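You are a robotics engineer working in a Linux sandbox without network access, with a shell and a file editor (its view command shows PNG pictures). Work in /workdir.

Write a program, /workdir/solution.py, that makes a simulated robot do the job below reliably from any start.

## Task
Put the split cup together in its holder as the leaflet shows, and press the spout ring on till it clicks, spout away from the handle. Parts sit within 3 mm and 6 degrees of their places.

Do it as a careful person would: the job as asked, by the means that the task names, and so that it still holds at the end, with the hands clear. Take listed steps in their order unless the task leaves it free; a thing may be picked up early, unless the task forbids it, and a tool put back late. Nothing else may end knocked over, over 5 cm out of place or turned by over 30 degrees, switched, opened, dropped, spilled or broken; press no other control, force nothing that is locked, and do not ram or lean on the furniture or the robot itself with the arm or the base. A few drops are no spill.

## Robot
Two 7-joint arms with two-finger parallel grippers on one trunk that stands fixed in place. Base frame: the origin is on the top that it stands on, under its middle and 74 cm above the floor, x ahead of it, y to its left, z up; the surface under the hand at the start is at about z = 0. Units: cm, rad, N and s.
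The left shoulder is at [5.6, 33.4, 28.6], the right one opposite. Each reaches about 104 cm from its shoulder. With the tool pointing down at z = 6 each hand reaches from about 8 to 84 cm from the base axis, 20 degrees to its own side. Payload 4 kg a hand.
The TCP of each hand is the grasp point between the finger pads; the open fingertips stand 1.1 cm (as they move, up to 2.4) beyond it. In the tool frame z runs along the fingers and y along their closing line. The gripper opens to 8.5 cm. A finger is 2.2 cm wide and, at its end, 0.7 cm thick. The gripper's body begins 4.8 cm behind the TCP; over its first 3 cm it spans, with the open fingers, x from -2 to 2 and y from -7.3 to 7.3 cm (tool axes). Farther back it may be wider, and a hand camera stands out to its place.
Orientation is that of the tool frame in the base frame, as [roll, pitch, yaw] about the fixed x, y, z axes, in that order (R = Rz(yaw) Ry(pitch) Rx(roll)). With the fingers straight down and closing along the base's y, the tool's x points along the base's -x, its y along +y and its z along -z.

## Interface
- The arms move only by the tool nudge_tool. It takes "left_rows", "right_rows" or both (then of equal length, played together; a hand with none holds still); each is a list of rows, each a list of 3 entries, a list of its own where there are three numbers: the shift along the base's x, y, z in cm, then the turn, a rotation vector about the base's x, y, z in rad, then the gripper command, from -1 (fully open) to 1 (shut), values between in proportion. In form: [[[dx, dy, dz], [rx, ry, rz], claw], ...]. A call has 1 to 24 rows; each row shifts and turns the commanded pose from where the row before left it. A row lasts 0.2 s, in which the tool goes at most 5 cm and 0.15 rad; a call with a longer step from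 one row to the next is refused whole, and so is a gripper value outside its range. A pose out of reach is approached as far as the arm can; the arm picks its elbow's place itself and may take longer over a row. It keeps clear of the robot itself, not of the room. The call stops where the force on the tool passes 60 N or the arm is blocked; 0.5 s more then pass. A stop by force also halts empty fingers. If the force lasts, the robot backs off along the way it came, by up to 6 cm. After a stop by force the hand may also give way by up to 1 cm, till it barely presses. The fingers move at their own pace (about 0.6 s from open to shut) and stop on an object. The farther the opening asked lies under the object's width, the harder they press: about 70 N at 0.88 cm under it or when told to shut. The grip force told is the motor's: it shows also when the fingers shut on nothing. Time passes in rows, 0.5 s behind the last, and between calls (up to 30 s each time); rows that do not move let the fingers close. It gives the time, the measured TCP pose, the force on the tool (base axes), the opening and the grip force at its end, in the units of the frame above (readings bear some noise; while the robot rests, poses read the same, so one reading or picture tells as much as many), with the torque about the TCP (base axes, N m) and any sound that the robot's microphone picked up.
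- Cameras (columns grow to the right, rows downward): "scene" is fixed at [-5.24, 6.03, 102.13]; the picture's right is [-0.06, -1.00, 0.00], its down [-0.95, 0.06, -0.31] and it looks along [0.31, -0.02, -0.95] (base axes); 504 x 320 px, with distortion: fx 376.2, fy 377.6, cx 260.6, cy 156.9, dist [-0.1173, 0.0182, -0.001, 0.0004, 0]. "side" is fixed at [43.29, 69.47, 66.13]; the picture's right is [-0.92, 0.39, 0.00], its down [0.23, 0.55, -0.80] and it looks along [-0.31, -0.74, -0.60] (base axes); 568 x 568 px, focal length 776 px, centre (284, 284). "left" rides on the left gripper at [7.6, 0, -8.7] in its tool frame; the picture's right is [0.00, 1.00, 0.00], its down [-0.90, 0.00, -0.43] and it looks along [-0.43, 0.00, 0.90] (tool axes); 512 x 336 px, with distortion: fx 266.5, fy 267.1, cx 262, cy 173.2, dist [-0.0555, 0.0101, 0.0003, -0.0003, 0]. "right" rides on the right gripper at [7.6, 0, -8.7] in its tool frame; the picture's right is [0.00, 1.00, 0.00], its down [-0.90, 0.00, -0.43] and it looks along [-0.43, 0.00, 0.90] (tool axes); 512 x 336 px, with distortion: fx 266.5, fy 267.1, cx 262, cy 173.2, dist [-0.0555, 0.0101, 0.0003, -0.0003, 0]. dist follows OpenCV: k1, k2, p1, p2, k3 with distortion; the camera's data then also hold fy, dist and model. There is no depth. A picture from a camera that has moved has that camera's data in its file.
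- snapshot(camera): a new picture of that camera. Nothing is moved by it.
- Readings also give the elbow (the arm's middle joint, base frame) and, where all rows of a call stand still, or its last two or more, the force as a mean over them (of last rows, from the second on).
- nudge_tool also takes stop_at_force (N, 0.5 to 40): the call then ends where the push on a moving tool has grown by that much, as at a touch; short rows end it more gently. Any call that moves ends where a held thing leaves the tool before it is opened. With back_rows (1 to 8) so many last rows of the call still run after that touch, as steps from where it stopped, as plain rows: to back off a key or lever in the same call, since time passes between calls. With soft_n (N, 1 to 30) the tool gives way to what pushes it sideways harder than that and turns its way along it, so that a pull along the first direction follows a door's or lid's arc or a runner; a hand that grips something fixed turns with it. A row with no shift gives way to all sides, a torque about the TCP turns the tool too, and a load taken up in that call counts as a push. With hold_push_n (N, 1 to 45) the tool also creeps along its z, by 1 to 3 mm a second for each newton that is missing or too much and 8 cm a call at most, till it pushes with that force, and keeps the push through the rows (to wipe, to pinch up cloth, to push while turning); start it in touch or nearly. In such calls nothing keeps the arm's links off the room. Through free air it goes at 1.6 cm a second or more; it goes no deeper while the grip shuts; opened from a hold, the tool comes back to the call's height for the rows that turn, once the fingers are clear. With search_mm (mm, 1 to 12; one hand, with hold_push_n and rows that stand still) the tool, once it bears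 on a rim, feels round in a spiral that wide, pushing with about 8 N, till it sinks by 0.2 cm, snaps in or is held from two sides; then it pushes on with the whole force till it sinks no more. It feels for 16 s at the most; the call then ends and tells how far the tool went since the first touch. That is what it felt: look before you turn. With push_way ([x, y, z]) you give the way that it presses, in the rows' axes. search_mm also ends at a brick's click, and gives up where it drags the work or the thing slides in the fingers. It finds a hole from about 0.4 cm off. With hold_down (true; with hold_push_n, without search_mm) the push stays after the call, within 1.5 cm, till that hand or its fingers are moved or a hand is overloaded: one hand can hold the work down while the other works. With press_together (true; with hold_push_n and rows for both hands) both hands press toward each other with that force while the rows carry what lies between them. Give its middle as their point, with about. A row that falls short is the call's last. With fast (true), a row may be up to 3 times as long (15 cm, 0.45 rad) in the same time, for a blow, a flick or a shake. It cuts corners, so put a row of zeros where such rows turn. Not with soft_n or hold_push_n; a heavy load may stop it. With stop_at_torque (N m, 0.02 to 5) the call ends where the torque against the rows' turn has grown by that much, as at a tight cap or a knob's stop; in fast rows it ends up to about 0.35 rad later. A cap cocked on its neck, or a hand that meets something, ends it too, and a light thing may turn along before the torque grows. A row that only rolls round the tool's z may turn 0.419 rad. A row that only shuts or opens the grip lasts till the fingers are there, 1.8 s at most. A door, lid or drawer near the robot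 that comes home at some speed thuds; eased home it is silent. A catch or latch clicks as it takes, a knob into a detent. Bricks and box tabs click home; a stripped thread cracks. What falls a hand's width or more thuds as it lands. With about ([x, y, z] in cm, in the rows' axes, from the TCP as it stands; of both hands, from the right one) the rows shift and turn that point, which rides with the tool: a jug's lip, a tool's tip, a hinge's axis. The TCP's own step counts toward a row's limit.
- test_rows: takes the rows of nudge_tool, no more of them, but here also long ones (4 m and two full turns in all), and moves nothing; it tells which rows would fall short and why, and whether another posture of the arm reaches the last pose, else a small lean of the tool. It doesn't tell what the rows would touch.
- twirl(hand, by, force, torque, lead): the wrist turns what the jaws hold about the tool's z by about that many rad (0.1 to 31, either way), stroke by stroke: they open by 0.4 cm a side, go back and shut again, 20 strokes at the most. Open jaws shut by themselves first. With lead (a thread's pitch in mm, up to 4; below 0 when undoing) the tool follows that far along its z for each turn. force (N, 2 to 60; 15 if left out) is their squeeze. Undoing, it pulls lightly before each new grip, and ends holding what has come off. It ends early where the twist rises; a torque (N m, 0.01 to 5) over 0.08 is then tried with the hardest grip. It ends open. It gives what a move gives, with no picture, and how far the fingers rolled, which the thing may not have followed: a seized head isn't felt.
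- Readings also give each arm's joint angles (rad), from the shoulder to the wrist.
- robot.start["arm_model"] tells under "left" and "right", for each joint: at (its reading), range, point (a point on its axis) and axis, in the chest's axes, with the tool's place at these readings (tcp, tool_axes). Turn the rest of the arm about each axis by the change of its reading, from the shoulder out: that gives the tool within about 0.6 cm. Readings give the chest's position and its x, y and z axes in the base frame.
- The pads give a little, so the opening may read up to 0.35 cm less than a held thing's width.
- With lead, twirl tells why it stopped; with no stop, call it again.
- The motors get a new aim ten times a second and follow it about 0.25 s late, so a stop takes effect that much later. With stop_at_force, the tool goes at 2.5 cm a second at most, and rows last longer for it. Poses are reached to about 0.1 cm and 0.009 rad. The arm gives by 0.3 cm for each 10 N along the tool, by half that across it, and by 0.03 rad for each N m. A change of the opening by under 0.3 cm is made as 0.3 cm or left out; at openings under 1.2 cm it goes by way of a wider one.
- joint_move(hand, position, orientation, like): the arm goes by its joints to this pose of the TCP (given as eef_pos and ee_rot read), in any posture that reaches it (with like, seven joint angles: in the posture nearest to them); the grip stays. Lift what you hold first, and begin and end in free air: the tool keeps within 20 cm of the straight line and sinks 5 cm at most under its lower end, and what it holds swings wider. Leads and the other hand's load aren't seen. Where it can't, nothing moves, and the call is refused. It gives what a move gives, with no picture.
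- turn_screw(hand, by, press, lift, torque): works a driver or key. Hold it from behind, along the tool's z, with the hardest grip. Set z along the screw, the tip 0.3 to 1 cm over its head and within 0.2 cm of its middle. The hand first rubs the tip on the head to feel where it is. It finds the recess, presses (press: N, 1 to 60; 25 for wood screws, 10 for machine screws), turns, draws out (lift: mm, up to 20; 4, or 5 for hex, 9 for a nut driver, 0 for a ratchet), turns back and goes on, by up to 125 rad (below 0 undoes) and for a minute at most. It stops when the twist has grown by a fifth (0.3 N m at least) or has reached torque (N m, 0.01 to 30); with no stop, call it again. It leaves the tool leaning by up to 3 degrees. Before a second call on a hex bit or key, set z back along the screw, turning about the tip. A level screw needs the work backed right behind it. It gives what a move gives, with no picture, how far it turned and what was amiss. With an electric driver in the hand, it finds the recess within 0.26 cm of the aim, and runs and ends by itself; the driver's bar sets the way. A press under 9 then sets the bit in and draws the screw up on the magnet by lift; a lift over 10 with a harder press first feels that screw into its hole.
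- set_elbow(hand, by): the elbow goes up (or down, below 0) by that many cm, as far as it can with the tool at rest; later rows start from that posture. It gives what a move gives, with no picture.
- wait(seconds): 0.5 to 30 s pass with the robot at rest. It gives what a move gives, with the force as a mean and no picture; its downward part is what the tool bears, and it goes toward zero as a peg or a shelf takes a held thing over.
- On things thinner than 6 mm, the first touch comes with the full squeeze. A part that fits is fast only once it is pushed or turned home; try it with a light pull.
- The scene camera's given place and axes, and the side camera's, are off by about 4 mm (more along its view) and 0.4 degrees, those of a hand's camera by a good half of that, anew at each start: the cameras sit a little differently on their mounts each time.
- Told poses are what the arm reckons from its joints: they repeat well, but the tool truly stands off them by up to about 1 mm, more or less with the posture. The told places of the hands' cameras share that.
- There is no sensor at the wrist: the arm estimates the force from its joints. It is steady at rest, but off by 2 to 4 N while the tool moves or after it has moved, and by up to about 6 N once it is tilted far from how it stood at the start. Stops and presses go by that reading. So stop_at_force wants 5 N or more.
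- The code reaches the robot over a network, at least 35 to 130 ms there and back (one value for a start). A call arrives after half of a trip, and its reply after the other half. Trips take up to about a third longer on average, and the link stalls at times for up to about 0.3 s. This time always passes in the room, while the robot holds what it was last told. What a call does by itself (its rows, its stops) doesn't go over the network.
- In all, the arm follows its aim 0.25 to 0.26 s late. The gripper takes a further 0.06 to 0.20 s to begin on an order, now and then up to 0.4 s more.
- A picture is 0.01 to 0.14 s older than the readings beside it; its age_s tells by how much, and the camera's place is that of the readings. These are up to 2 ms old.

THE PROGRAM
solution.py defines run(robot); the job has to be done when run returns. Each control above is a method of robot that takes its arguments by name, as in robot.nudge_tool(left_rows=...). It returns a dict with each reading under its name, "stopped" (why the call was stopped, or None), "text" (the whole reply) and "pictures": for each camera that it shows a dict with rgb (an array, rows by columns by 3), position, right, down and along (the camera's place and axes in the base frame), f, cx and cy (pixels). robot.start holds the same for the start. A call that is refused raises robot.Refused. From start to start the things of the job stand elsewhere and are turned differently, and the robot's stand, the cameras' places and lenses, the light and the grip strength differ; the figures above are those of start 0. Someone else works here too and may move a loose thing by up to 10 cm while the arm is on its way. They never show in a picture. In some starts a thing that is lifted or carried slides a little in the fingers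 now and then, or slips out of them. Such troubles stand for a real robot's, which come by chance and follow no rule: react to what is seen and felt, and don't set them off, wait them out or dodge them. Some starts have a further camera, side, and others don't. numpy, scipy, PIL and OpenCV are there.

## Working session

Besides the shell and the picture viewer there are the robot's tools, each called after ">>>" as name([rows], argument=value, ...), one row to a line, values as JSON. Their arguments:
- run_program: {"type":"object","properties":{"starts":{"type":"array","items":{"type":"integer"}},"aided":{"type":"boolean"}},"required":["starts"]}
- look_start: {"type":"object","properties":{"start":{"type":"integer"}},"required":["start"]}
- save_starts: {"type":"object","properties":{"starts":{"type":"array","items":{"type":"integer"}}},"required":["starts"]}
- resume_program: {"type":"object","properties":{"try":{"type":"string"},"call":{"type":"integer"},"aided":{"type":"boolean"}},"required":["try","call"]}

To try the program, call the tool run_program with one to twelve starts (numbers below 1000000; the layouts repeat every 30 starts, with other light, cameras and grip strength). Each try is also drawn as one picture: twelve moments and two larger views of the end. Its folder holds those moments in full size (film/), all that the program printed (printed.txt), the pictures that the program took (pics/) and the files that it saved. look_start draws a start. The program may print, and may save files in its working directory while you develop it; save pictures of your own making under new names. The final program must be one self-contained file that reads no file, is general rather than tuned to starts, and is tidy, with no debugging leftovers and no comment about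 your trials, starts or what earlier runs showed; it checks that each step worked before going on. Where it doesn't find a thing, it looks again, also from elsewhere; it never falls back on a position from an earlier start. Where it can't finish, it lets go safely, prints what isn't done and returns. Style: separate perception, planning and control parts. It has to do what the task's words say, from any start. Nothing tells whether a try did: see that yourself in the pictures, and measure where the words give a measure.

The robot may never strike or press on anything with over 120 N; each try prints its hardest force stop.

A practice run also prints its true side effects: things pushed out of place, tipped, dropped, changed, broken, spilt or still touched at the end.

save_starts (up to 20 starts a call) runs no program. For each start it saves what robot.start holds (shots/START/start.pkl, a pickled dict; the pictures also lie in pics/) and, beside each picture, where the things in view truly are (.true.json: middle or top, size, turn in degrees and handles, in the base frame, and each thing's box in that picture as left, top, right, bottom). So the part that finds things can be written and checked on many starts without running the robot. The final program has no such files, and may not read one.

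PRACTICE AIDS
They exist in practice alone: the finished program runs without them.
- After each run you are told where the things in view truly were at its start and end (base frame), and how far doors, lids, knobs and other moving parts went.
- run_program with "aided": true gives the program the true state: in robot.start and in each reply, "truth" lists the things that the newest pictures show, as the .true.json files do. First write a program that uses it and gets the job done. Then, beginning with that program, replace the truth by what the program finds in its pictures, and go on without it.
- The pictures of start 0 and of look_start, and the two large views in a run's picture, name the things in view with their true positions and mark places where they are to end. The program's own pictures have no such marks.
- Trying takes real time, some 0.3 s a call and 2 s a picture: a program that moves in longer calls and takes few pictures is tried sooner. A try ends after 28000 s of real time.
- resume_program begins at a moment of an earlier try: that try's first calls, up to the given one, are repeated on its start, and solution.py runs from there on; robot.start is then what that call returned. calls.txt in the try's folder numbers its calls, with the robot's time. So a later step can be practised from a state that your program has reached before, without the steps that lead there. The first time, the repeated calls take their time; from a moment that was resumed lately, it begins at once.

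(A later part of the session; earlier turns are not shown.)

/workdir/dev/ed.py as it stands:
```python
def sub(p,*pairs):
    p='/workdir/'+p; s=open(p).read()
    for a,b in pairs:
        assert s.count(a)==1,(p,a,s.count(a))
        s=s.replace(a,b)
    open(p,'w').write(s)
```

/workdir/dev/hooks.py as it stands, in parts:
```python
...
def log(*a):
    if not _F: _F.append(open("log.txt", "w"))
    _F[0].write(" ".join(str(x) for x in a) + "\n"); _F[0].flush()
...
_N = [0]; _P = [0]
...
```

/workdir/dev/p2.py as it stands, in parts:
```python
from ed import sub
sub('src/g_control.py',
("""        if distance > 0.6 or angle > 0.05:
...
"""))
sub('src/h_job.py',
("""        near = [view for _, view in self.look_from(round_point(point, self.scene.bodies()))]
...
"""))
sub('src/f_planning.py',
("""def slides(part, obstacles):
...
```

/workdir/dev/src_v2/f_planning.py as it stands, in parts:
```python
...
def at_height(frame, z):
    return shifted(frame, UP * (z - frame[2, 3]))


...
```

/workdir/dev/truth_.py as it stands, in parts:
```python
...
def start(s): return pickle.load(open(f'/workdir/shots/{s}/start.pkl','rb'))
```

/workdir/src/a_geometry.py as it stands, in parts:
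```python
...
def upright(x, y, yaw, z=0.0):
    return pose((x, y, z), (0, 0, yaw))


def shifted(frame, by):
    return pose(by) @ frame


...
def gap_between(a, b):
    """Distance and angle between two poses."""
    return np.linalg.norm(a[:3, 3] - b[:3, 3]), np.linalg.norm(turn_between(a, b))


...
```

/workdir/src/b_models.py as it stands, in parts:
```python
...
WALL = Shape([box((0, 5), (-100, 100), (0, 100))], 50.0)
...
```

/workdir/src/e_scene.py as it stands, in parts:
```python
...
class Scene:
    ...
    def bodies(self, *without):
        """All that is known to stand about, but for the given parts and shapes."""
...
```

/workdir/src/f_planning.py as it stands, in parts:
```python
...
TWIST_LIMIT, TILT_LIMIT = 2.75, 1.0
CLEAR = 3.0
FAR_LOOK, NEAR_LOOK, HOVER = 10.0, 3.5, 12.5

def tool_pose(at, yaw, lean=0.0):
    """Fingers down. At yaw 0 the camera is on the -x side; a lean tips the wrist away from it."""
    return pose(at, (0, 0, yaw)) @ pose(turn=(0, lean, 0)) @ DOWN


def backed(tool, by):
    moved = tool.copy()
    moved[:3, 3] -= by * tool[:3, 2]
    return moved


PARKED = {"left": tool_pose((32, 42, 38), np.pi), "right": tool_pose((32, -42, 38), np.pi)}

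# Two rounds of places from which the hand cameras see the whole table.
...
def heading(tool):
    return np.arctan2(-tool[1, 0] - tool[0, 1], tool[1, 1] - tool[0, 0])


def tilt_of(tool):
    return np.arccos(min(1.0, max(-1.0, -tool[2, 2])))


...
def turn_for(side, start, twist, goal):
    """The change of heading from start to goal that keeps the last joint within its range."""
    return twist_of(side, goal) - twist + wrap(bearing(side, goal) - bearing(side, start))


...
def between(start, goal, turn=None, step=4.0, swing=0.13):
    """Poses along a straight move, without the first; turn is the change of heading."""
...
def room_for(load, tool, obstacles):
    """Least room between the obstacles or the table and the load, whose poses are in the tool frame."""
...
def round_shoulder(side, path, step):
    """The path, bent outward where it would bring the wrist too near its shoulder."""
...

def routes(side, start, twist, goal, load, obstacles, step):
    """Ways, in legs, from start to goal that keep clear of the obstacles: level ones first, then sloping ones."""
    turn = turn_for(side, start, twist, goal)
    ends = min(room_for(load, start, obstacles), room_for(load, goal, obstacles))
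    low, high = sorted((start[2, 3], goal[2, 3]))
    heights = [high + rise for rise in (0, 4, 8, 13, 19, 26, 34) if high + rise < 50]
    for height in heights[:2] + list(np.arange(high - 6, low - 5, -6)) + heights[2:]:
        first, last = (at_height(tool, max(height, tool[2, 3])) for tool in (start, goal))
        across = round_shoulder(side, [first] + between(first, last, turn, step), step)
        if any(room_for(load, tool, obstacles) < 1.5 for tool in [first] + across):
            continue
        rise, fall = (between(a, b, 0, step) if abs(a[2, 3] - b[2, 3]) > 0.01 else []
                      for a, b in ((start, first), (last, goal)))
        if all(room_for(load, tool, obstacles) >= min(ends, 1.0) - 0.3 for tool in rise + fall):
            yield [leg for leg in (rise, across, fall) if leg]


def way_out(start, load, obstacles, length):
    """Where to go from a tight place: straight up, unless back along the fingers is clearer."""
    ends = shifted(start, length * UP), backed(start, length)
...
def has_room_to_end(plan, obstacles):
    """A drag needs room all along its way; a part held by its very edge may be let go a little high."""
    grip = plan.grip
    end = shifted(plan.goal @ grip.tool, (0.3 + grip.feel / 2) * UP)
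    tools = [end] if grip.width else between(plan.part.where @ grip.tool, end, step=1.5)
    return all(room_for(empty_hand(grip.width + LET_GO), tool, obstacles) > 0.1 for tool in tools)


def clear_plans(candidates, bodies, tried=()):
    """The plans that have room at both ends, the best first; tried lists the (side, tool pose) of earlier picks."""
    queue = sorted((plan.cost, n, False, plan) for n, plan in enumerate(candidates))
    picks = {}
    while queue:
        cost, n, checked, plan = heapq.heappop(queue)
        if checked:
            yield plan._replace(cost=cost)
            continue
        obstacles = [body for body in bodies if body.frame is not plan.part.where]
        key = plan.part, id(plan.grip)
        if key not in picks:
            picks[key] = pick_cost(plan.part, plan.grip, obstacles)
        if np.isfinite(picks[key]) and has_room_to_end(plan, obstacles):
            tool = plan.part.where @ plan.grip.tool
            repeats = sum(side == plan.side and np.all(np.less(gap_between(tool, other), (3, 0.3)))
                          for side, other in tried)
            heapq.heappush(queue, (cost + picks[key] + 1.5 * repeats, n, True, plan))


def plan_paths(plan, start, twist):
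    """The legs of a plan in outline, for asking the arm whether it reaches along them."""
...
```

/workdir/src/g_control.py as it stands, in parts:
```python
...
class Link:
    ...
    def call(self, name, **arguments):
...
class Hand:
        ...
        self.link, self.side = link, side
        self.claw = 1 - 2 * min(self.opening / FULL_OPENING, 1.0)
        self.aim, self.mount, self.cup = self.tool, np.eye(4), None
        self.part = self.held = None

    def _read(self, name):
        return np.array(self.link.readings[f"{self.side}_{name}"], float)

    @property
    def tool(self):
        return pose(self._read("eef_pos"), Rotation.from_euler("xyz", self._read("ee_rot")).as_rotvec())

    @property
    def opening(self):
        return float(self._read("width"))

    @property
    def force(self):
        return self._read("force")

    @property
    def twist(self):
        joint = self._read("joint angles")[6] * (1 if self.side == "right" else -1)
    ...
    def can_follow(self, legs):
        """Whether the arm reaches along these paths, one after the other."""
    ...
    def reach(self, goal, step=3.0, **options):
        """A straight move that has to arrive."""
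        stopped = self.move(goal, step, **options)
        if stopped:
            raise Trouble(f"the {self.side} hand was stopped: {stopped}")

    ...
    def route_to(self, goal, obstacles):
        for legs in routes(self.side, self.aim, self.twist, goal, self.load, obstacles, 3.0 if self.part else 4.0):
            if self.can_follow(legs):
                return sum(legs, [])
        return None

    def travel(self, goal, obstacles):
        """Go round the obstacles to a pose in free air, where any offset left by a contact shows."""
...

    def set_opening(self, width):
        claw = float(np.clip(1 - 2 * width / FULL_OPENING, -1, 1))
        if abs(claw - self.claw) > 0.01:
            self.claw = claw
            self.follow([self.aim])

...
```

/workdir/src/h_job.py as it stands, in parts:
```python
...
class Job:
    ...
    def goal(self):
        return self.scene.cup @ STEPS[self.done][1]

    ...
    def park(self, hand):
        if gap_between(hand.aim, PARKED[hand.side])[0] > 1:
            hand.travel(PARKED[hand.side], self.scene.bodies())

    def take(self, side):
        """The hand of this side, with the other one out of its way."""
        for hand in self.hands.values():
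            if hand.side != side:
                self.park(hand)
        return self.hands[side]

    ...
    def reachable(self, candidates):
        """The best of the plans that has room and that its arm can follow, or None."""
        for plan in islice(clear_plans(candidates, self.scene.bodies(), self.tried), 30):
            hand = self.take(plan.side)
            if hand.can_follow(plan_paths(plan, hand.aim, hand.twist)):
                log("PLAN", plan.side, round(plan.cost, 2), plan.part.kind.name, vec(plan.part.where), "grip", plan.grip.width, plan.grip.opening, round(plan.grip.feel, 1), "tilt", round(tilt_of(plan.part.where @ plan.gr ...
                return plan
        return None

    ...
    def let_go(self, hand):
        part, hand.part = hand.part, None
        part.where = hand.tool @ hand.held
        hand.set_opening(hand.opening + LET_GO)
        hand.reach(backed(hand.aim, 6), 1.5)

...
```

```bash
cd /workdir; cat src/a_geometry.py src/b_models.py; cat src/e_scene.py
```

```text
"""Assemble the split cup: five dividers, the handle, then the spout ring.

Units are cm, rad and N. Poses are 4 x 4 matrices in the base frame, unless named otherwise.
The file has five parts: geometry, perception, planning, control and the job itself.
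"""
import heapq
from collections import namedtuple
from contextlib import suppress
from dataclasses import dataclass
from functools import lru_cache
from itertools import islice, product

import cv2
import numpy as np
from scipy.ndimage import gaussian_filter, map_coordinates
from scipy.spatial import ConvexHull
from scipy.spatial.transform import Rotation

# =====================================================================================
# Geometry
# =====================================================================================

X, Y, UP = np.eye(3)


def pose(at=(0, 0, 0), turn=(0, 0, 0)):
    matrix = np.eye(4)
    matrix[:3, :3] = Rotation.from_rotvec(turn).as_matrix()
    matrix[:3, 3] = at
    return matrix


def upright(x, y, yaw, z=0.0):
    return pose((x, y, z), (0, 0, yaw))


def shifted(frame, by):
    return pose(by) @ frame


def at_height(frame, z):
    return shifted(frame, UP * (z - frame[2, 3]))


def nudged(frame, change):
    """The pose shifted by change[:3] and turned about its own origin by change[3:]."""
    return pose(frame[:3, 3] + change[:3], change[3:]) @ pose(-frame[:3, 3]) @ frame


def apply(frame, points):
    return np.asarray(points, float) @ frame[:3, :3].T + frame[:3, 3]


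def inverse(frame):
    return np.linalg.inv(frame)


def yaw_of(frame):
    return np.arctan2(frame[1, 0], frame[0, 0])


def wrap(angle):
    return (angle + np.pi) % (2 * np.pi) - np.pi


def unit(vectors):
    return vectors / (np.linalg.norm(vectors, axis=-1, keepdims=True) + 1e-12)


def turn_between(a, b):
    """Rotation vector, in the outer frame, that takes pose a's axes to pose b's."""
    return Rotation.from_matrix(b[:3, :3] @ a[:3, :3].T).as_rotvec()


def turn_onto(way, onto):
    """The shortest rotation vector that takes one direction to another."""
    axis = np.cross(way, onto)
    return np.arctan2(np.linalg.norm(axis), np.dot(way, onto)) * unit(axis + 1e-9 * Y)


def gap_between(a, b):
    """Distance and angle between two poses."""
    return np.linalg.norm(a[:3, 3] - b[:3, 3]), np.linalg.norm(turn_between(a, b))


def box(xs, ys, zs, bevel=0.0):
    """Corners of a box, with all edges bevelled if asked."""
    corners = np.array([(x, y, z) for x in xs for y in ys for z in zs], float)
    if not bevel:
        return corners
    inward = np.sign(corners.mean(0) - corners) * bevel
    return np.vstack([corners + inward * (1 - axis) for axis in np.eye(3)])


def revolve(profile, angles):
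    """Corners of the solid swept by (radius, z) points over the angles."""
    return np.array([(r * np.cos(a), r * np.sin(a), z) for r, z in profile for a in angles])


def cylinder(radius, zs, sides=24):
    return revolve([(radius, z) for z in zs], np.arange(sides) * 2 * np.pi / sides)


class Shape:
    """A union of convex solids, with sample points along its edges."""

    def __init__(self, solids, spacing=0.25):
        self.solids, self.corners = solids, np.vstack(solids)
        self.low, self.high = self.corners.min(0), self.corners.max(0)
        self.middle = (self.low + self.high) / 2
        self.radius = np.linalg.norm(self.corners - self.middle, axis=1).max()
        faces, samples = [], []
        for solid in solids:
            hull = ConvexHull(solid)
            faces.append(np.unique(hull.equations.round(6), axis=0))
            samples += self._edge_samples(hull, spacing)
        self.planes = np.tile([0.0, 0.0, 0.0, -1e3], (len(faces), max(map(len, faces)), 1))
        for padded, planes in zip(self.planes, faces):
            padded[:len(planes)] = planes
        samples = np.array(samples)
        beside = samples[:, 0] + 0.01 * unit(samples[:, 2] + samples[:, 3])
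        samples = samples[self.distance(beside) > 1e-3]
        self.points, self.tangents, self.normals_a, self.normals_b = samples.transpose(1, 0, 2)
        self.feelers = np.vstack([self.points, np.unique(self.corners.round(1), axis=0)])

    @staticmethod
    def _edge_samples(hull, spacing):
        samples = []
        for i, neighbours in enumerate(hull.neighbors):
            for k, j in enumerate(neighbours):
                first, second = hull.equations[i, :3], hull.equations[j, :3]
                if j < i or first @ second > 0.9999:
                    continue
                a, b = hull.points[np.delete(hull.simplices[i], k)]
                count = int(np.linalg.norm(b - a) / spacing + 0.3)
                samples += [(a + (b - a) * (n + 0.5) / count, unit(b - a), first, second)
                            for n in range(count)]
        return samples

    def distance(self, points):
        """Signed distance of points from the shape; too small rather than too large."""
        heights = self.planes[..., :3] @ np.transpose(points) + self.planes[..., 3:]
        return heights.max(1).min(0)

    def nearest(self, points, limit):
        """The least distance of the points from the shape, up to the limit."""
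        near = points[np.all((points > self.low - limit) & (points < self.high + limit), 1)]
        return min(limit, self.distance(near).min()) if len(near) else limit

    def first_hit(self, eye, points, margin=0.0):
        """Where rays from the eye through the points enter the shape (1 is at the point)."""
        rays, hits = points - eye, np.full(len(points), np.inf)
        miss = np.linalg.norm(np.cross(unit(rays), self.middle - eye), axis=1)
        near = np.flatnonzero(miss < self.radius + 2 * margin + 0.01)
        start = (self.planes[..., :3] @ eye + self.planes[..., 3] - margin)[..., None]
        for some in np.array_split(near, len(near) // 1000 + 1):
            slope = self.planes[..., :3] @ rays[some].T
            slope[np.abs(slope) < 1e-9] = 1e-9
            crossing = -start / slope
            enter = np.where(slope < 0, crossing, 0).max(1)
            leave = np.where(slope > 0, crossing, np.inf).min(1)
            hits[some] = np.where(enter < leave, enter, np.inf).min(0)
        return hits

    def underside(self, frame):
        """Height of the shape's lowest point at this pose."""
        return (self.corners @ frame[2, :3]).min() + frame[2, 3]

    def raised(self, frame, z):
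        """The pose moved up or down until the shape's lowest point is at height z."""
        return shifted(frame, UP * (z - self.underside(frame)))

    def resting(self, down):
        """The pose of the shape lying at the origin with this direction of it downward."""
        frame = pose(turn=turn_onto(unit(np.array(down, float)), -UP)) @ pose(-self.middle)
        return self.raised(frame, 0)

    def outline(self, eye, pixel_angle):
        """Points of the silhouette seen from the eye, and the way out of the shape at each."""
        sight = eye - self.points
        on = (np.sum(sight * self.normals_a, 1) > 0) != (np.sum(sight * self.normals_b, 1) > 0)
        points, sight = self.points[on], sight[on]
        out = unit(np.cross(sight, self.tangents[on]))
        out *= np.sign(np.sum(out * (self.normals_a + self.normals_b)[on], 1))[:, None]
        pixel = out * np.linalg.norm(sight, axis=1)[:, None] * pixel_angle
        free = np.abs(np.sum(unit(sight) * self.tangents[on], 1)) < 0.97
        for pixels in (0.15, 2.5):
            free[free] = np.isinf(self.first_hit(eye, (points + pixels * pixel)[free]))
        return points[free], self.tangents[on][free], out[free]


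# A shape at a place.
Body = namedtuple("Body", "shape frame colour", defaults=(None,))


# --- The parts. Each one's origin is at the middle of its underside, z up. ------------

HOLDER_HALF, HOLDER_TOP = 7.2, 2.0
CUP_RADIUS, CUP_FLOOR, CUP_RIM = 5.0, 1.0, 8.6
RIM_MIDDLE, RAIL_FOOT, RAIL_TOP = 4.82, 2.8, 7.6
RING_RESTS, RING_HOME = 8.0, 7.8
DIVIDER_BODY, DIVIDER_TOP, TAB_WIDTH = 7.5, 9.5, 2.4
DIVIDER_WIDTHS = {"yellow": 9.3, "pink": 8.7, "blue": 6.9}
HANDLE_TOP = 4.8
RING_SKIRT, RING_DECK, RING_TOP, COLLAR = 0.76, 1.0, 2.39, (4.32, 4.63)


def divider_shape(width):
    """Flat across x; the tab stands on the middle of the upper edge."""
    sides, half = (-0.15, 0.15), TAB_WIDTH / 2
    tab = [(half, DIVIDER_BODY), (half, DIVIDER_TOP - 0.4), (half - 0.4, DIVIDER_TOP)]
    return Shape([box(sides, (-width / 2, width / 2), (0, DIVIDER_BODY)),
                  np.array([(x, s * y, z) for x in sides for s in (-1, 1) for y, z in tab])], 0.2)


def handle_shape():
    """The T-slot opens toward -y; the loop stands out toward +y."""
    tall = (0, HANDLE_TOP)
    solids = [box((-1.1, 1.1), (-1.5, -1.1), tall),
              box((-0.68, 0.68), (-1.3, 2.0), (0, 0.8), 0.1),
              box((-0.68, 0.68), (-1.3, 2.0), (HANDLE_TOP - 0.8, HANDLE_TOP), 0.1),
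              box((-0.7, 0.7), (1.08, 2.19), tall, 0.14)]
    for side in (-1, 1):
        solids += [box((side * 0.76, side * 1.1), (-2.19, -1.4), tall),
                   box((side * 0.35, side * 1.1), (-2.19, -1.92), tall)]
    return Shape(solids, 0.12)


def ring_shape():
    """A skirt, a deck and a collar; the spout points toward -y through a gap in the collar."""
    inner, outer = COLLAR
    angles = np.linspace(-np.pi / 2, 1.5 * np.pi, 49)
    solids = []
    for n in range(48):
        sector = angles[n:n + 2]
        solids.append(revolve([(5.1, 0), (5.36, 0), (5.36, RING_DECK), (5.1, RING_DECK)], sector))
        solids.append(revolve([(r, z) for r in (inner, 5.15) for z in (RING_SKIRT, RING_DECK)], sector))
        if 3 <= n < 45:
            solids.append(revolve([(r, z) for r in COLLAR for z in (RING_SKIRT, RING_TOP)], sector))
    wall = [(1.62, -4.0, 1.0), (1.87, -4.25, 1.0), (1.62, -4.0, RING_TOP), (1.87, -4.25, RING_TOP),
            (0.75, -7.0, 2.0), (1.0, -7.0, 2.0), (0.75, -7.0, RING_TOP), (1.0, -7.0, RING_TOP)]
    floor = [(1.7, -4.14, 0.9), (1.7, -4.14, 1.15), (0.9, -7.0, 2.0), (0.9, -7.0, 2.1)]
    mirror = np.array([-1, 1, 1])
    return Shape(solids + [np.array(wall), wall * mirror, np.vstack([floor, floor * mirror])], 0.3)


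@dataclass(eq=False)
class Kind:
    """A sort of part. Its underside meets the cup at the height entry; below guided it is in its guide.

    twins are the turns that leave it looking the same, downs the directions in which it can rest.
    """
    name: str
    shape: Shape
    colour: str
    entry: float
    guided: float
    twins: list
    downs: list

    def apart(self, a, b):
        """How far the part at pose a is from covering itself at pose b."""
        corners = self.shape.corners
        return min(np.linalg.norm(apply(a @ twin, corners) - apply(b, corners), axis=1).max()
                   for twin in self.twins)


YELLOW, PINK, BLUE = DIVIDERS = [
    Kind(f"{colour} divider", divider_shape(width), colour, CUP_RIM, 7.55, [pose(), pose(turn=np.pi * UP)], [X, -X])
    for colour, width in DIVIDER_WIDTHS.items()]
HANDLE = Kind("handle", handle_shape(), "teal", RAIL_TOP, 7.0, [pose(), pose(HANDLE_TOP * UP, np.pi * Y)],
              [-UP, UP, -Y, 0.13 * Y + X, 0.13 * Y - X])
RING = Kind("spout ring", ring_shape(), "teal", CUP_RIM, 8.2, [pose()], [-UP])

# The leaflet's steps: each part with its pose in the cup, whose rail faces -y.
STEPS = [(kind, upright(x, 0, 0, CUP_FLOOR))
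         for kind, x in ((YELLOW, 0), (PINK, 1.5), (PINK, -1.5), (BLUE, 3), (BLUE, -3))]
STEPS += [(HANDLE, upright(0, -7.3, np.pi, RAIL_FOOT)), (RING, upright(0, 0, np.pi, RING_RESTS))]

HOLDER = Shape([box((-HOLDER_HALF, HOLDER_HALF), (-HOLDER_HALF, HOLDER_HALF), (0, HOLDER_TOP))], 0.3)
CUP_WALL = Shape([revolve([(r, z) for r in (4.65, CUP_RADIUS) for z in (HOLDER_TOP, CUP_RIM)], (a, a + np.pi / 12))
                  for a in np.arange(24) * np.pi / 12], 0.7)
CUP = Shape(CUP_WALL.solids + [box((-1.1, 1.1), (-6.2, -4.7), (1.0, RAIL_FOOT)),
                               box((-0.7, 0.7), (-5.7, -4.7), (RAIL_FOOT, RAIL_TOP))], 0.7)
RACK_HALF, RACK_TOP, RACK_FLOOR = (8.2, 5.4), 2.6, 0.6
RACK = Shape([box((-RACK_HALF[0], RACK_HALF[0]), (-RACK_HALF[1], RACK_HALF[1]), (0, RACK_TOP))], 0.3)
RACK_SLOTS = 3.2 * np.arange(-2, 3)

# The leaflet's origin is the middle of its foot; the sheet leans back toward +x.
LEAFLET_SLOPE = np.array([np.cos(1.1), 0, np.sin(1.1)])
LEAFLET = Shape([np.array([(x, y, z) for y in (-21, 21)
                           for x, z in ((0, 0), (13.6, 26.7), (19.5, 0))], float)], 1.0)

# The room ends at the leaflet's back. The wall's origin is on its face.
WALL = Shape([box((0, 5), (-100, 100), (0, 100))], 50.0)
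MAST = Shape([cylinder(4.8, (0, 9), 16), box((-12, 7.4), (-2.55, 2.55), (9, 11)),
              np.vstack([box((-3, 1), (-2, 2), (11,)), box((-16, -12), (-2, 2), (60,))])], 1.0)
SHOULDERS = {"left": np.array([6.0, 33.2, 28.6]), "right": np.array([6.0, -33.2, 28.6])}
ARM_BASE = Shape([cylinder(5.0, (0, 33), 12)], 1.5)
ROBOT = [Body(MAST, np.eye(4))] + [Body(ARM_BASE, pose(at * (1, 1, 0))) for at in SHOULDERS.values()]


# --- The gripper, in the tool frame. ---------------------------------------------------

CAMERA_AT = np.array([7.6, 0.0, -8.7])
CAMERA_PITCH = 0.445
FULL_OPENING = 8.5


def fingertip(opening):
    """How far the fingertips stand beyond the TCP; they swing out on their links as they shut."""
    return np.sqrt(5.7 ** 2 - (opening / 2 - 0.5) ** 2) - 3.2


def finger_solids(opening):
    tip, half = fingertip(opening), opening / 2
    elbow = 5.9 + 0.17 * opening
    solids = []
    for side in (-1, 1):
        solids += [box((-1.1, 1.1), (side * half, side * (half + 0.7)), (tip - 3.8, tip)),
                   box((-0.8, 0.8), (side * half, side * (half + 1.3)), (tip - 3.8, tip - 0.6))]
        links = [(half, tip - 3.8), (half + 1.4, tip - 3.8), (half + 3.1, tip - 4.6),
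                 (elbow, tip - 9.2), (0.6, -8.0)]
        solids.append(np.array([(x, side * y, z) for x in (-1.9, 1.9) for y, z in links]))
    return solids


@lru_cache(maxsize=None)
def _gripper(opening):
    return Shape(finger_solids(opening) + [
        box((-2, 2), (-4.3, 4.3), (-10, -4.8)), cylinder(4.0, (-26, -9.5), 8), cylinder(6.0, (-36, -26), 8),
        box((3, 10), (-1.8, 1.8), (-12.5, -7.8)), box((3, 8.3), (-4.5, 4.5), (-18.5, -12.5)),
        box((-5.4, -3), (-1.8, 1.8), (-12.5, -8.2))], 0.6)


def gripper(opening):
    """The whole hand with its cameras and wrist."""
    return _gripper(round(float(np.clip(opening, 0, FULL_OPENING)), 1))


# --- What is known about the table. ----------------------------------------------------

# How far the cup may seem to shift and turn between views, and a part in the tool's axes.
CUP_PLAY = (0.08, 0.08, 0.08, 0.002, 0.002, 0.004)
GRIP_PLAY = (0.2, 0.08, 0.5, 0.02, 0.06, 0.05)

# Ways in which a part may have moved in the fingers: how far down, and round the closing line.
SLIDES = [(0, 0), (0.7, 0), (1.4, 0), (0, 0.12), (0, -0.12), (0, 0.25), (0, -0.25)]


@dataclass(eq=False)
class Part:
    """play tells how the part stands; where is None while it is in a hand or has not been found."""
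    kind: Kind
    play: tuple
    where: np.ndarray = None
    placed: bool = False

    def lose(self):
        self.where, self.play, self.placed = None, ASKEW, False


class Scene:
    def __init__(self):
        self.leaflet = self.cup = self.rack = None
        self.parts = [Part(kind, IN_RACK if kind in DIVIDERS else ON_TABLE) for kind, _ in STEPS]

    def bodies(self, *without):
        """All that is known to stand about, but for the given parts and shapes."""
        things = [Body(LEAFLET, self.leaflet), Body(HOLDER, self.cup, "wood"), Body(CUP, self.cup),
                  Body(RACK, self.rack, "wood")]
        if self.leaflet is not None:
            things.append(Body(WALL, pose(apply(self.leaflet, LEAFLET.corners)[:, 0].max() * X)))
        things += [Body(part.kind.shape, part.where, part.kind.colour)
                   for part in self.parts if part not in without]
        return ROBOT + [body for body in things if body.frame is not None and body.shape not in without]

    def loose(self, kind=None):
        return [part for part in self.parts if not part.placed and kind in (None, part.kind)]

    def find_parts(self, views):
        """Find the rack, the dividers in it and the parts that rest on the table; others count as lost."""
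        rack = find_rack(views, self.bodies(RACK, *self.loose()))
        self.rack = self.rack if rack is None else rack
        for kind in DIVIDERS if self.rack is not None else []:
            parts = sorted(self.loose(kind), key=lambda part: part.play is not IN_RACK)
            for part, (merit, frame) in zip(parts, find_racked(views, self.rack, kind) if parts else []):
                if merit > (0.12 if part.play is IN_RACK else 0.45):
                    part.where, part.play = frame, IN_RACK
                elif part.play is IN_RACK:
                    part.lose()
        for part in reversed(self.loose()):
            if part.play is not IN_RACK:
                merit, part.where = self._search(part, views) if part.play is ON_TABLE else (0, None)
                if merit < 0.3:
                    part.lose()

    def _search(self, part, views, near=None):
        """Look for a part that rests as it did, but may have been shifted and turned."""
        kind = part.kind
        rest = np.eye(4) if part.where is None else shifted(part.where, part.where[:3, 3] * (-1, -1, 0))
        found = find_resting(views, kind.shape, kind.colour, turned(rest), self.bodies(part), near)
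        return fit_part(kind, views, found[0][1], ON_TABLE, self.bodies(part)) if found else (0.0, None)

    def find_lost(self, part, views, point, goal=None):
        """Look for a part at its goal, then near a point, lying any way round; False if it is not there."""
        kind, others = part.kind, self.bodies(part)
        fits = [] if goal is None else [(*fit_part(kind, views, goal, IN_CUP, others), ASKEW)]
        if fits: log("ATGOAL", round(float(fits[0][0]), 2), vec(inverse(goal) @ fits[0][1]))  # DEV
        if not fits or fits[0][0] < 0.55:
            frame = find_fallen(views, kind, point, others)
            rest = settled(kind, frame)
            frame, play = (frame, ASKEW) if rest is None else (rest, ON_TABLE)
            fits.append((*fit_part(kind, views, frame, play, others), play))
        merit, frame, play = max(fits, key=lambda fit: fit[0])
        log("FOUND", kind.name, round(float(merit), 2), vec(frame), "flat" if play is ON_TABLE else "askew")  # DEV
        if merit > 0.4:
            part.where, part.play = frame, play
        return merit > 0.4

    def follow_part(self, part, view, search):
        """Bring a part's pose up to date from a close view; False if it is not seen there."""
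        fits = [fit_part(part.kind, [view], part.where, part.play, self.bodies(part))]
        if search and part.play is ON_TABLE and fits[0][0] < 0.6:
            fits.append(self._search(part, [view], part.where[:3, 3]))
        merit, frame = max(fits, key=lambda pair: pair[0])
        log("FOLLOW", part.kind.name, [round(float(m), 2) for m, _ in fits], vec(frame), "was", vec(part.where))  # DEV
        if merit > 0.33:
            part.where = frame
        return merit > 0.33

    def sight_held(self, view, cup, kind, held, opening):
        """One view of a held part over the cup: the cup's pose, the part's pose in the tool, whether
        the holder stands where it should, and whether the part was seen."""
        pivot = pose((0, 0, fingertip(opening) - 0.6))
        others = self.bodies(HOLDER) + [Body(kind.shape, view.tool @ held)]
        rim_others = [body for body in others if body.shape is not CUP]
        models = [Outline(HOLDER, "wood", others), Rim(rim_others),
                  Outline(kind.shape, kind.colour, self.bodies(CUP))]

        def place(x):
            moved = cup @ pose(x[:3], x[3:6])
            slid = view.tool @ pivot @ pose(x[6:9], x[9:]) @ inverse(pivot) @ held
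            return [(moved, view.camera), (moved, view.camera), (slid, view.camera)]

        fit = None
        for slide, swing in SLIDES:
            start = np.concatenate([np.zeros(6), -slide * view.tool[2, :3], swing * Y])
            other = Fit([(model, view) for model in models], place, CUP_PLAY + GRIP_PLAY, start=start)
            if fit is None or other.support[2] > fit.support[2] + 0.03:
                fit = other
            if fit.support[2] > 0.8:
                break
        log("AIM", vec(inverse(fit.places[0][0]) @ fit.places[2][0]), "x", fit.x, fit.support.round(2), fit.count, slide, swing)  # DEV
        in_place = fit.expected[0] < 40 or fit.support[:2].max() > 0.3
        return fit.places[0][0], inverse(view.tool) @ fit.places[2][0], in_place, fit.support[2] > 0.33

    def sight_placed(self, part, view, frame):
        """Whether the view shows a part at this pose on the cup."""
        others = self.bodies(part, CUP) + [Body(CUP_WALL, self.cup)]
        share = view.shows(Body(part.kind.shape, frame, part.kind.colour), others)
        log("PLACED", part.kind.name, round(share, 2))  # DEV
        return share > 0.55
```

```bash
cd /workdir; cat dev/build.sh dev/e10.py dev/e9.py; cat dev/hooks.py 2>/dev/null; ls dev; ls runs | tail -20
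```

```text
#!/bin/bash
# dev build (with hooks) or final build
cd /workdir
if [ "$1" = final ]; then cat src/[a-h]_*.py | grep -v '# DEV$' > solution.py
else cat src/[a-h]_*.py dev/hooks.py $1 > solution.py; fi
python3 -c "import ast;ast.parse(open('/workdir/solution.py').read())" && wc -l solution.py
def _scene(robot, job):
    sc = job.scene
    for t in robot.start['truth']['things'] if isinstance(robot.start['truth'], dict) else robot.start['truth']:
        c = t['centre']; a = np.radians(t['yaw']); n = t['name']
        if 'leaflet' in n: sc.leaflet = upright(c[0], c[1], a + np.pi / 2) @ pose((-9.65, 0, 0))
        elif 'split' in n: sc.cup = upright(c[0], c[1] + 0.6, 0)
def run(robot):
    job = Job(robot); _scene(robot, job); sc = job.scene
    r = np.random.default_rng(int(robot.start['pictures']['scene']['rgb'].sum()))
    for hand in job.hands.values(): hand.move(at_height(hand.aim, 38))
    for hand in job.hands.values(): job.park(hand)
    for n in range(110):
        k = r.random()
        if k < 0.2: sts = STATIONS[r.integers(2)]
        elif k < 0.5: sts = round_point(np.array([r.uniform(10, 45), r.uniform(-35, 35), 0]), sc.bodies())
        else:
            side = ['left', 'right'][r.integers(2)]; sts = []
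            while len(sts) < 2:
                t = tool_pose((r.uniform(10, 45), r.uniform(-35, 35), r.uniform(16, 24)), r.uniform(-4, 4), r.choice([0, 0, 0.4, -0.4, 0.8, -0.8]))
                if effort(side, t) < 2.5 and room_for(empty_hand(8.5), t, sc.bodies()) > 2: sts.append((side, t))
        for side, t in sts:
            try:
                job.take(side).travel(t, sc.bodies())
            except Trouble as e: log("TROUBLE", e)

# injected slips (dev): open the fingers for a moment in mid carry
import random
_follow0, _pick0, _init0 = Hand.follow, Job.pick, Job.__init__
_D = dict(left=None)
def _init(self, robot):
    _init0(self, robot)
    rnd = _D['rnd'] = random.Random(int(robot.start['pictures']['scene']['rgb'].sum()))
    _D['steps'] = set(rnd.sample(range(5), 2)) | ({5} if rnd.random() < 0.5 else set()) | {6}
def _pick(self, plan):
    if self.done in _D['steps']:
        _D['steps'].discard(self.done); _D['left'] = _D['rnd'].randint(10, 21)
        log("WILLDROP", _D['left'])
    _pick0(self, plan)
def _follow(self, path, **o):
    if _D['left'] is not None and self.part is not None:
        if _D['left'] < len(path):
            k = _D['left']; _D['left'] = None
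            rows = self._rows(path[:k + 4])
            for r in rows[k:]: r[2] = 1 - 2 * (self.opening + 1.0) / FULL_OPENING
            if len(rows) > 24: self.link.call("nudge_tool", **{self.side + "_rows": rows[:-24]})
            self.claw = rows[-1][2]
            self.link.call("nudge_tool", **{self.side + "_rows": rows[-24:]})
            self.aim = self.tool; self.part = None
            raise Trouble("DROPPED")
        _D['left'] -= len(path)
    return _follow0(self, path, **o)
Hand.follow, Job.pick, Job.__init__ = _follow, _pick, _init
_choose0 = Job.choose
def _choose(self):
    for part in self.scene.loose(self.kind):
        if part.where is not None and part.play is not IN_RACK and part.kind in DIVIDERS and self.done not in _D.setdefault('dragged', set()):
            _D['dragged'].add(self.done)
            plan = self.reachable(drag_plans(part, self.scene.bodies(part)))
            if plan:
                log("FORCED DRAG", (plan.goal - part.where)[:3, 3])
                return plan, self.drag
    return _choose0(self)
Job.choose = _choose


# ---- development hooks ----
import pickle as _pk, time as _tm
np.set_printoptions(precision=3, suppress=True, linewidth=200)
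_F = []
def log(*a):
    if not _F: _F.append(open("log.txt", "w"))
    _F[0].write(" ".join(str(x) for x in a) + "\n"); _F[0].flush()
_call = Link.call
_N = [0]; _P = [0]
def _logged(self, name, **kw):
    r = _call(self, name, **kw)
    _N[0] += 1
    if name == "nudge_tool":
        side = "left" if "left_rows" in kw else "right"
        rows = kw[side + "_rows"]
        opts = {k: v for k, v in kw.items() if not k.endswith("_rows")}
        extra = [l for l in r["text"].splitlines() if not l.startswith(("left_", "right_", "chest", "time_s", "truth", "stops so far")) and "joints allow" not in l]
        log(f"   #{_N[0]} t{r['time_s']} {side} n{len(rows)} d{np.sum([x[0] for x in rows],0).round(2)} g{rows[-1][2]:.2f} {opts or ''} -> {r[side+'_eef_pos']} {r[side+'_ee_rot']} F{r[side+'_force']} T{r[side+'_torque']} w{r[side+'_width']} q{np.round(r[side+'_joint angles'],1).tolist()} e{np.round(r[side+'_elbow']).astype(int).tolist()}", extra or "")
    elif name == "test_rows":
        if "fall short" in r["text"]: log(f"   #{_N[0]} test", r["text"][:200])
    else:
        _P[0] += name == "snapshot"
        log(f"   #{_N[0]} {name} {kw} pic {_P[0]}")
    return r
Link.call = _logged
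def vec(T): return np.concatenate([T[:3, 3], np.degrees(Rotation.from_matrix(T[:3, :3]).as_rotvec())]).round(2)
build.sh
cs.py
e1.py
e10.py
e2.py
e3.py
e4.py
e5.py
e6.py
e7.py
e8.py
e9.py
ed.py
fallen.pkl
hooks.py
lg.sh
lib0.py
mont.py
p0.py
p1.py
p2.py
pics.py
q.py
qplot.py
scan.py
src_v0
src_v1
src_v2
sum.py
t1.py
t10.py
t11.py
t12.py
t13.py
t14.py
t15.py
t16.py
t17.py
t18.py
t19.py
t2.py
t20.py
t21.py
t3.py
t4.py
t5.py
t6.py
t7.py
t8.py
t9.py
truth_.py
vis.py
014_start48
014_start49
014_start50
014_start51
014_start52
014_start53
015_start54
015_start55
015_start56
015_start57
016_start57
016_start58
016_start59
016_start60
017_start58
017_start59
017_start60
017_start61
018_start59
018_start60
```

```bash
cd /workdir; cp -r src dev/src_v3; cat > /tmp/p.py <<'EOF'
from ed import sub
sub('src/f_planning.py',
('''PARKED = {"left": tool_pose((32, 42, 38), np.pi), "right": tool_pose((32, -42, 38), np.pi)}
''','''# Where the hands wait, and the joint angles that either arm should have there.
PARKED = {"left": tool_pose((35, 42, 38), np.pi), "right": tool_pose((35, -42, 38), np.pi)}
PARKED_JOINTS = [-0.3, 0.0, 0.0, 1.6, 0.0, 1.5, 0.3]
'''),
('FAR_LOOK, NEAR_LOOK, HOVER = 10.0, 3.5, 12.5','FAR_LOOK, NEAR_LOOK, HOVER, BACK_OFF = 10.0, 3.5, 12.5, 6.0'),
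('''    """Ways, in legs, from start to goal that keep clear of the obstacles: level ones first, then sloping ones."""
    turn = turn_for(side, start, twist, goal)
    ends = min(room_for(load, start, obstacles), room_for(load, goal, obstacles))
    low, high = sorted((start[2, 3], goal[2, 3]))
    heights = [high + rise for rise in (0, 4, 8, 13, 19, 26, 34) if high + rise < 50]
    for height in heights[:2] + list(np.arange(high - 6, low - 5, -6)) + heights[2:]:
        first, last = (at_height(tool, max(height, tool[2, 3])) for tool in (start, goal))
        across = round_shoulder(side, [first] + between(first, last, turn, step), step)
        if any(room_for(load, tool, obstacles) < 1.5 for tool in [first] + across):
            continue
''','''    """Ways, in legs, from start to goal that keep clear of the obstacles: level ones first, then sloping
    ones, then those on which the fingers are set upright."""
    turn = turn_for(side, start, twist, goal)
    obstacles = [set_back(body, load, (start, goal)) if body.shape is WALL else body for body in obstacles]
    ends = min(room_for(load, start, obstacles), room_for(load, goal, obstacles))
    low, high = sorted((start[2, 3], goal[2, 3]))
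    heights = [high + rise for rise in (0, 4, 8, 13, 19, 26, 34) if high + rise < 50]
    heights[2:2] = np.arange(high - 6, low - 5, -6)
    tilted = max(tilt_of(start), tilt_of(goal)) > 0.1
    for straighten, height in product((False, True)[:1 + tilted], heights):
        first, last = (at_height(tool, max(height, tool[2, 3])) for tool in (start, goal))
        a, b = (tool_pose(tool[:3, 3], heading(tool)) if straighten else tool for tool in (first, last))
        across = between(a, b, turn, step)
        across = between(first, a) + across + between(b, last) if straighten else across
        across = round_shoulder(side, [first] + across, step)
        if any(room_for(load, tool, obstacles) < ROUTE_ROOM for tool in [first] + across):
            continue
'''),
('''def routes(side, start''','''def set_back(wall, load, ends):
    """No height clears the wall, so a way may come as near to it as its ends do."""
    room = min(room_for(load, at_height(tool, 50), [wall]) for tool in ends)
    return wall._replace(frame=shifted(wall.frame, max(0, ROUTE_ROOM + 0.2 - room) * X))


def routes(side, start'''),
('CLEAR = 3.0\n','CLEAR, ROUTE_ROOM = 3.0, 1.5\n'),
('''    tools = [end] if grip.width else between(plan.part.where @ grip.tool, end, step=1.5)
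''','''    tools = [end, backed(end, BACK_OFF)] if grip.width else between(plan.part.where @ grip.tool, end, step=1.5)
'''),
('''            heapq.heappush(queue, (cost + picks[key] + 1.5 * repeats, n, True, plan))
''','''            if repeats < 3:
                heapq.heappush(queue, (cost + picks[key] + 1.5 * repeats, n, True, plan))
'''))
sub('src/g_control.py',
('''    @property
    def load(self):''','''    @property
    def is_wound(self):
        """While the upper arm stands upright, the joints that roll it drift against each other."""
        return abs(self._read("joint angles")[2]) > 1.0

    @property
    def load(self):'''),
('''    def set_opening(self, width):''','''    def go_home(self):
        """Go by the joints to the parking place, in the arm's easiest posture; for use high over the table."""
        home = PARKED[self.side]
        try:
            self.link.call("joint_move", hand=self.side, position=home[:3, 3].tolist(), like=PARKED_JOINTS,
                           orientation=Rotation.from_matrix(home[:3, :3]).as_euler("xyz").tolist())
        finally:
            self.aim = self.tool

    def set_opening(self, width):'''))
sub('src/h_job.py',
('''        if gap_between(hand.aim, PARKED[hand.side])[0] > 1:
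            hand.travel(PARKED[hand.side], self.scene.bodies())

    def take(self, side):
        """The hand of this side, with the other one out of its way."""
        for hand in self.hands.values():
            if hand.side != side:
                self.park(hand)
''','''        home = PARKED[hand.side]
        if gap_between(hand.aim, home)[0] > 1:
            try:
                hand.travel(home, self.scene.bodies())
            except Trouble:
                log("PARKFAIL")  # DEV
                hand.reach(at_height(hand.aim, max(hand.aim[2, 3], 33)), stop_at_force=15)
                hand.go_home()
        if hand.is_wound:
            hand.go_home()

    def take(self, side):
        """The hand of this side in an easy posture, with the other one out of its way."""
        for hand in sorted(self.hands.values(), key=lambda hand: hand.side == side):
            if hand.side != side or hand.is_wound:
                self.park(hand)
'''),
('''            if hand.can_follow(plan_paths(plan, hand.aim, hand.twist)):
''','''            if (hand.can_follow(plan_paths(plan, hand.aim, hand.twist))
                    and hand.route_to(backed(plan.part.where @ plan.grip.tool, FAR_LOOK), self.scene.bodies())):
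'''),
('hand.reach(backed(hand.aim, 6), 1.5)','hand.reach(backed(hand.aim, BACK_OFF), 1.5)'))
sub('dev/hooks.py',
('''    elif name == "test_rows":''','''    elif name == "joint_move":
        side = kw["hand"]
        log(f"   #{_N[0]} t{r['time_s']} {side} JOINTMOVE -> {r[side+'_eef_pos']} {r[side+'_ee_rot']} q{np.round(r[side+'_joint angles'],1).tolist()} e{np.round(r[side+'_elbow']).astype(int).tolist()}", [l for l in r["text"].splitlines() if not l.startswith(("left_", "right_", "chest", "time_s", "truth"))])
    elif name == "test_rows":'''))
EOF
PYTHONPATH=dev python3 /tmp/p.py && dev/build.sh dev/e10.py; cat dev/qplot.py | head -30
```

```text
2066 solution.py
from q import *
import cv2
runs=sys.argv[1:]
rows=[]
for run in runs:
  for side in ('left','right'):
    L=[x for x in load(run) if x[1]==side]
    q=np.array([x[4] for x in L]); im=np.full((170,1300,3),255,np.uint8)
    for v in range(-3,4): cv2.line(im,(0,85-25*v),(1300,85-25*v),(200,200,200) if v else (0,0,0),1)
    for j,c in ((0,(0,0,255)),(1,(0,150,0)),(2,(255,0,0))):
        cv2.polylines(im,[np.column_stack([np.linspace(5,1295,len(q)),85-25*q[:,j]]).astype(np.int32)],False,c,1,cv2.LINE_AA)
    cv2.putText(im,run+side+' red j1 green j2 blue j3',(5,12),0,0.45,(0,0,0),1); rows.append(im)
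cv2.imwrite('../v/q.png',np.vstack(rows))
```

>>> run_program(starts=[59,60], aided=true)

```text
start 59: the program ran to its end; ended at 2021 s after 984 calls; force stops 0; side effects: none; picture: runs/019_start59/film.png
truly, at the start (base frame, cm): medium divider middle [28.2, 18.3, 5.4], turned -158.0 degrees; narrow divider middle [22.3, 15.9, 5.4], turned -158.0 degrees; wide divider middle [31.2, 19.5, 5.4], turned -158.0 degrees; medium divider middle [34.1, 20.6, 5.4], turned -158.0 degrees; narrow divider middle [25.2, 17.1, 5.4], turned -158.0 degrees; cup handle middle [23.0, -31.5, 2.4], turned -90.0 degrees; spout ring middle [41.8, -20.7, 1.2], turned -178.0 degrees; split cup middle [35.0, -5.6, 4.6], turned -180.0 degrees; divider rack middle [28.2, 18.3, 1.3], turned -68.0 degrees; cup leaflet middle [65.5, -1.1, 13.3], turned -91.0 degrees
truly, at the end (base frame, cm): medium divider middle [28.2, 18.3, 5.4], turned -158.0 degrees; narrow divider middle [22.3, 15.9, 5.4], turned -158.0 degrees; wide divider middle [31.2, 19.5, 5.4], turned -158.0 degrees; medium divider middle [34.1, 20.6, 5.4], turned -158.0 degrees; narrow divider middle [25.2, 17.1, 5.4], turned -158.0 degrees; cup handle middle [23.0, -31.5, 2.4], turned -90.0 degrees; spout ring middle [41.8, -20.7, 1.2], turned -178.0 degrees; split cup middle [35.0, -5.6, 4.6], turned -180.0 degrees; divider rack middle [28.2, 18.3, 1.3], turned -68.0 degrees

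start 60: the program ran to its end; ended at 2121 s after 1036 calls; force stops 0; side effects: none; picture: runs/019_start60/film.png
truly, at the start (base frame, cm): medium divider middle [27.1, 17.3, 5.4], turned 179.0 degrees; narrow divider middle [20.7, 17.4, 5.4], turned 179.0 degrees; wide divider middle [30.3, 17.2, 5.4], turned 179.0 degrees; medium divider middle [33.5, 17.2, 5.4], turned 179.0 degrees; narrow divider middle [23.9, 17.3, 5.4], turned 179.0 degrees; cup handle middle [11.8, 12.9, 2.4], turned 138.0 degrees; spout ring middle [22.5, -22.2, 1.2], turned -128.0 degrees; cup leaflet middle [48.9, 4.8, 13.3], turned -94.0 degrees; split cup middle [20.0, -0.6, 4.6], turned -180.0 degrees; divider rack middle [27.1, 17.3, 1.3], turned -91.0 degrees
truly, at the end (base frame, cm): medium divider middle [27.1, 17.3, 5.4], turned 179.0 degrees; narrow divider middle [20.7, 17.4, 5.4], turned 179.0 degrees; wide divider middle [30.3, 17.2, 5.4], turned 179.0 degrees; medium divider middle [33.5, 17.2, 5.4], turned 179.0 degrees; narrow divider middle [23.9, 17.3, 5.4], turned 179.0 degrees; cup handle middle [11.8, 12.9, 2.4], turned 138.0 degrees; spout ring middle [22.5, -22.2, 1.2], turned -128.0 degrees; cup leaflet middle [48.9, 4.8, 13.3], turned -94.0 degrees; split cup middle [20.0, -0.6, 4.6], turned -180.0 degrees; divider rack middle [27.1, 17.3, 1.3], turned -91.0 degrees
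```

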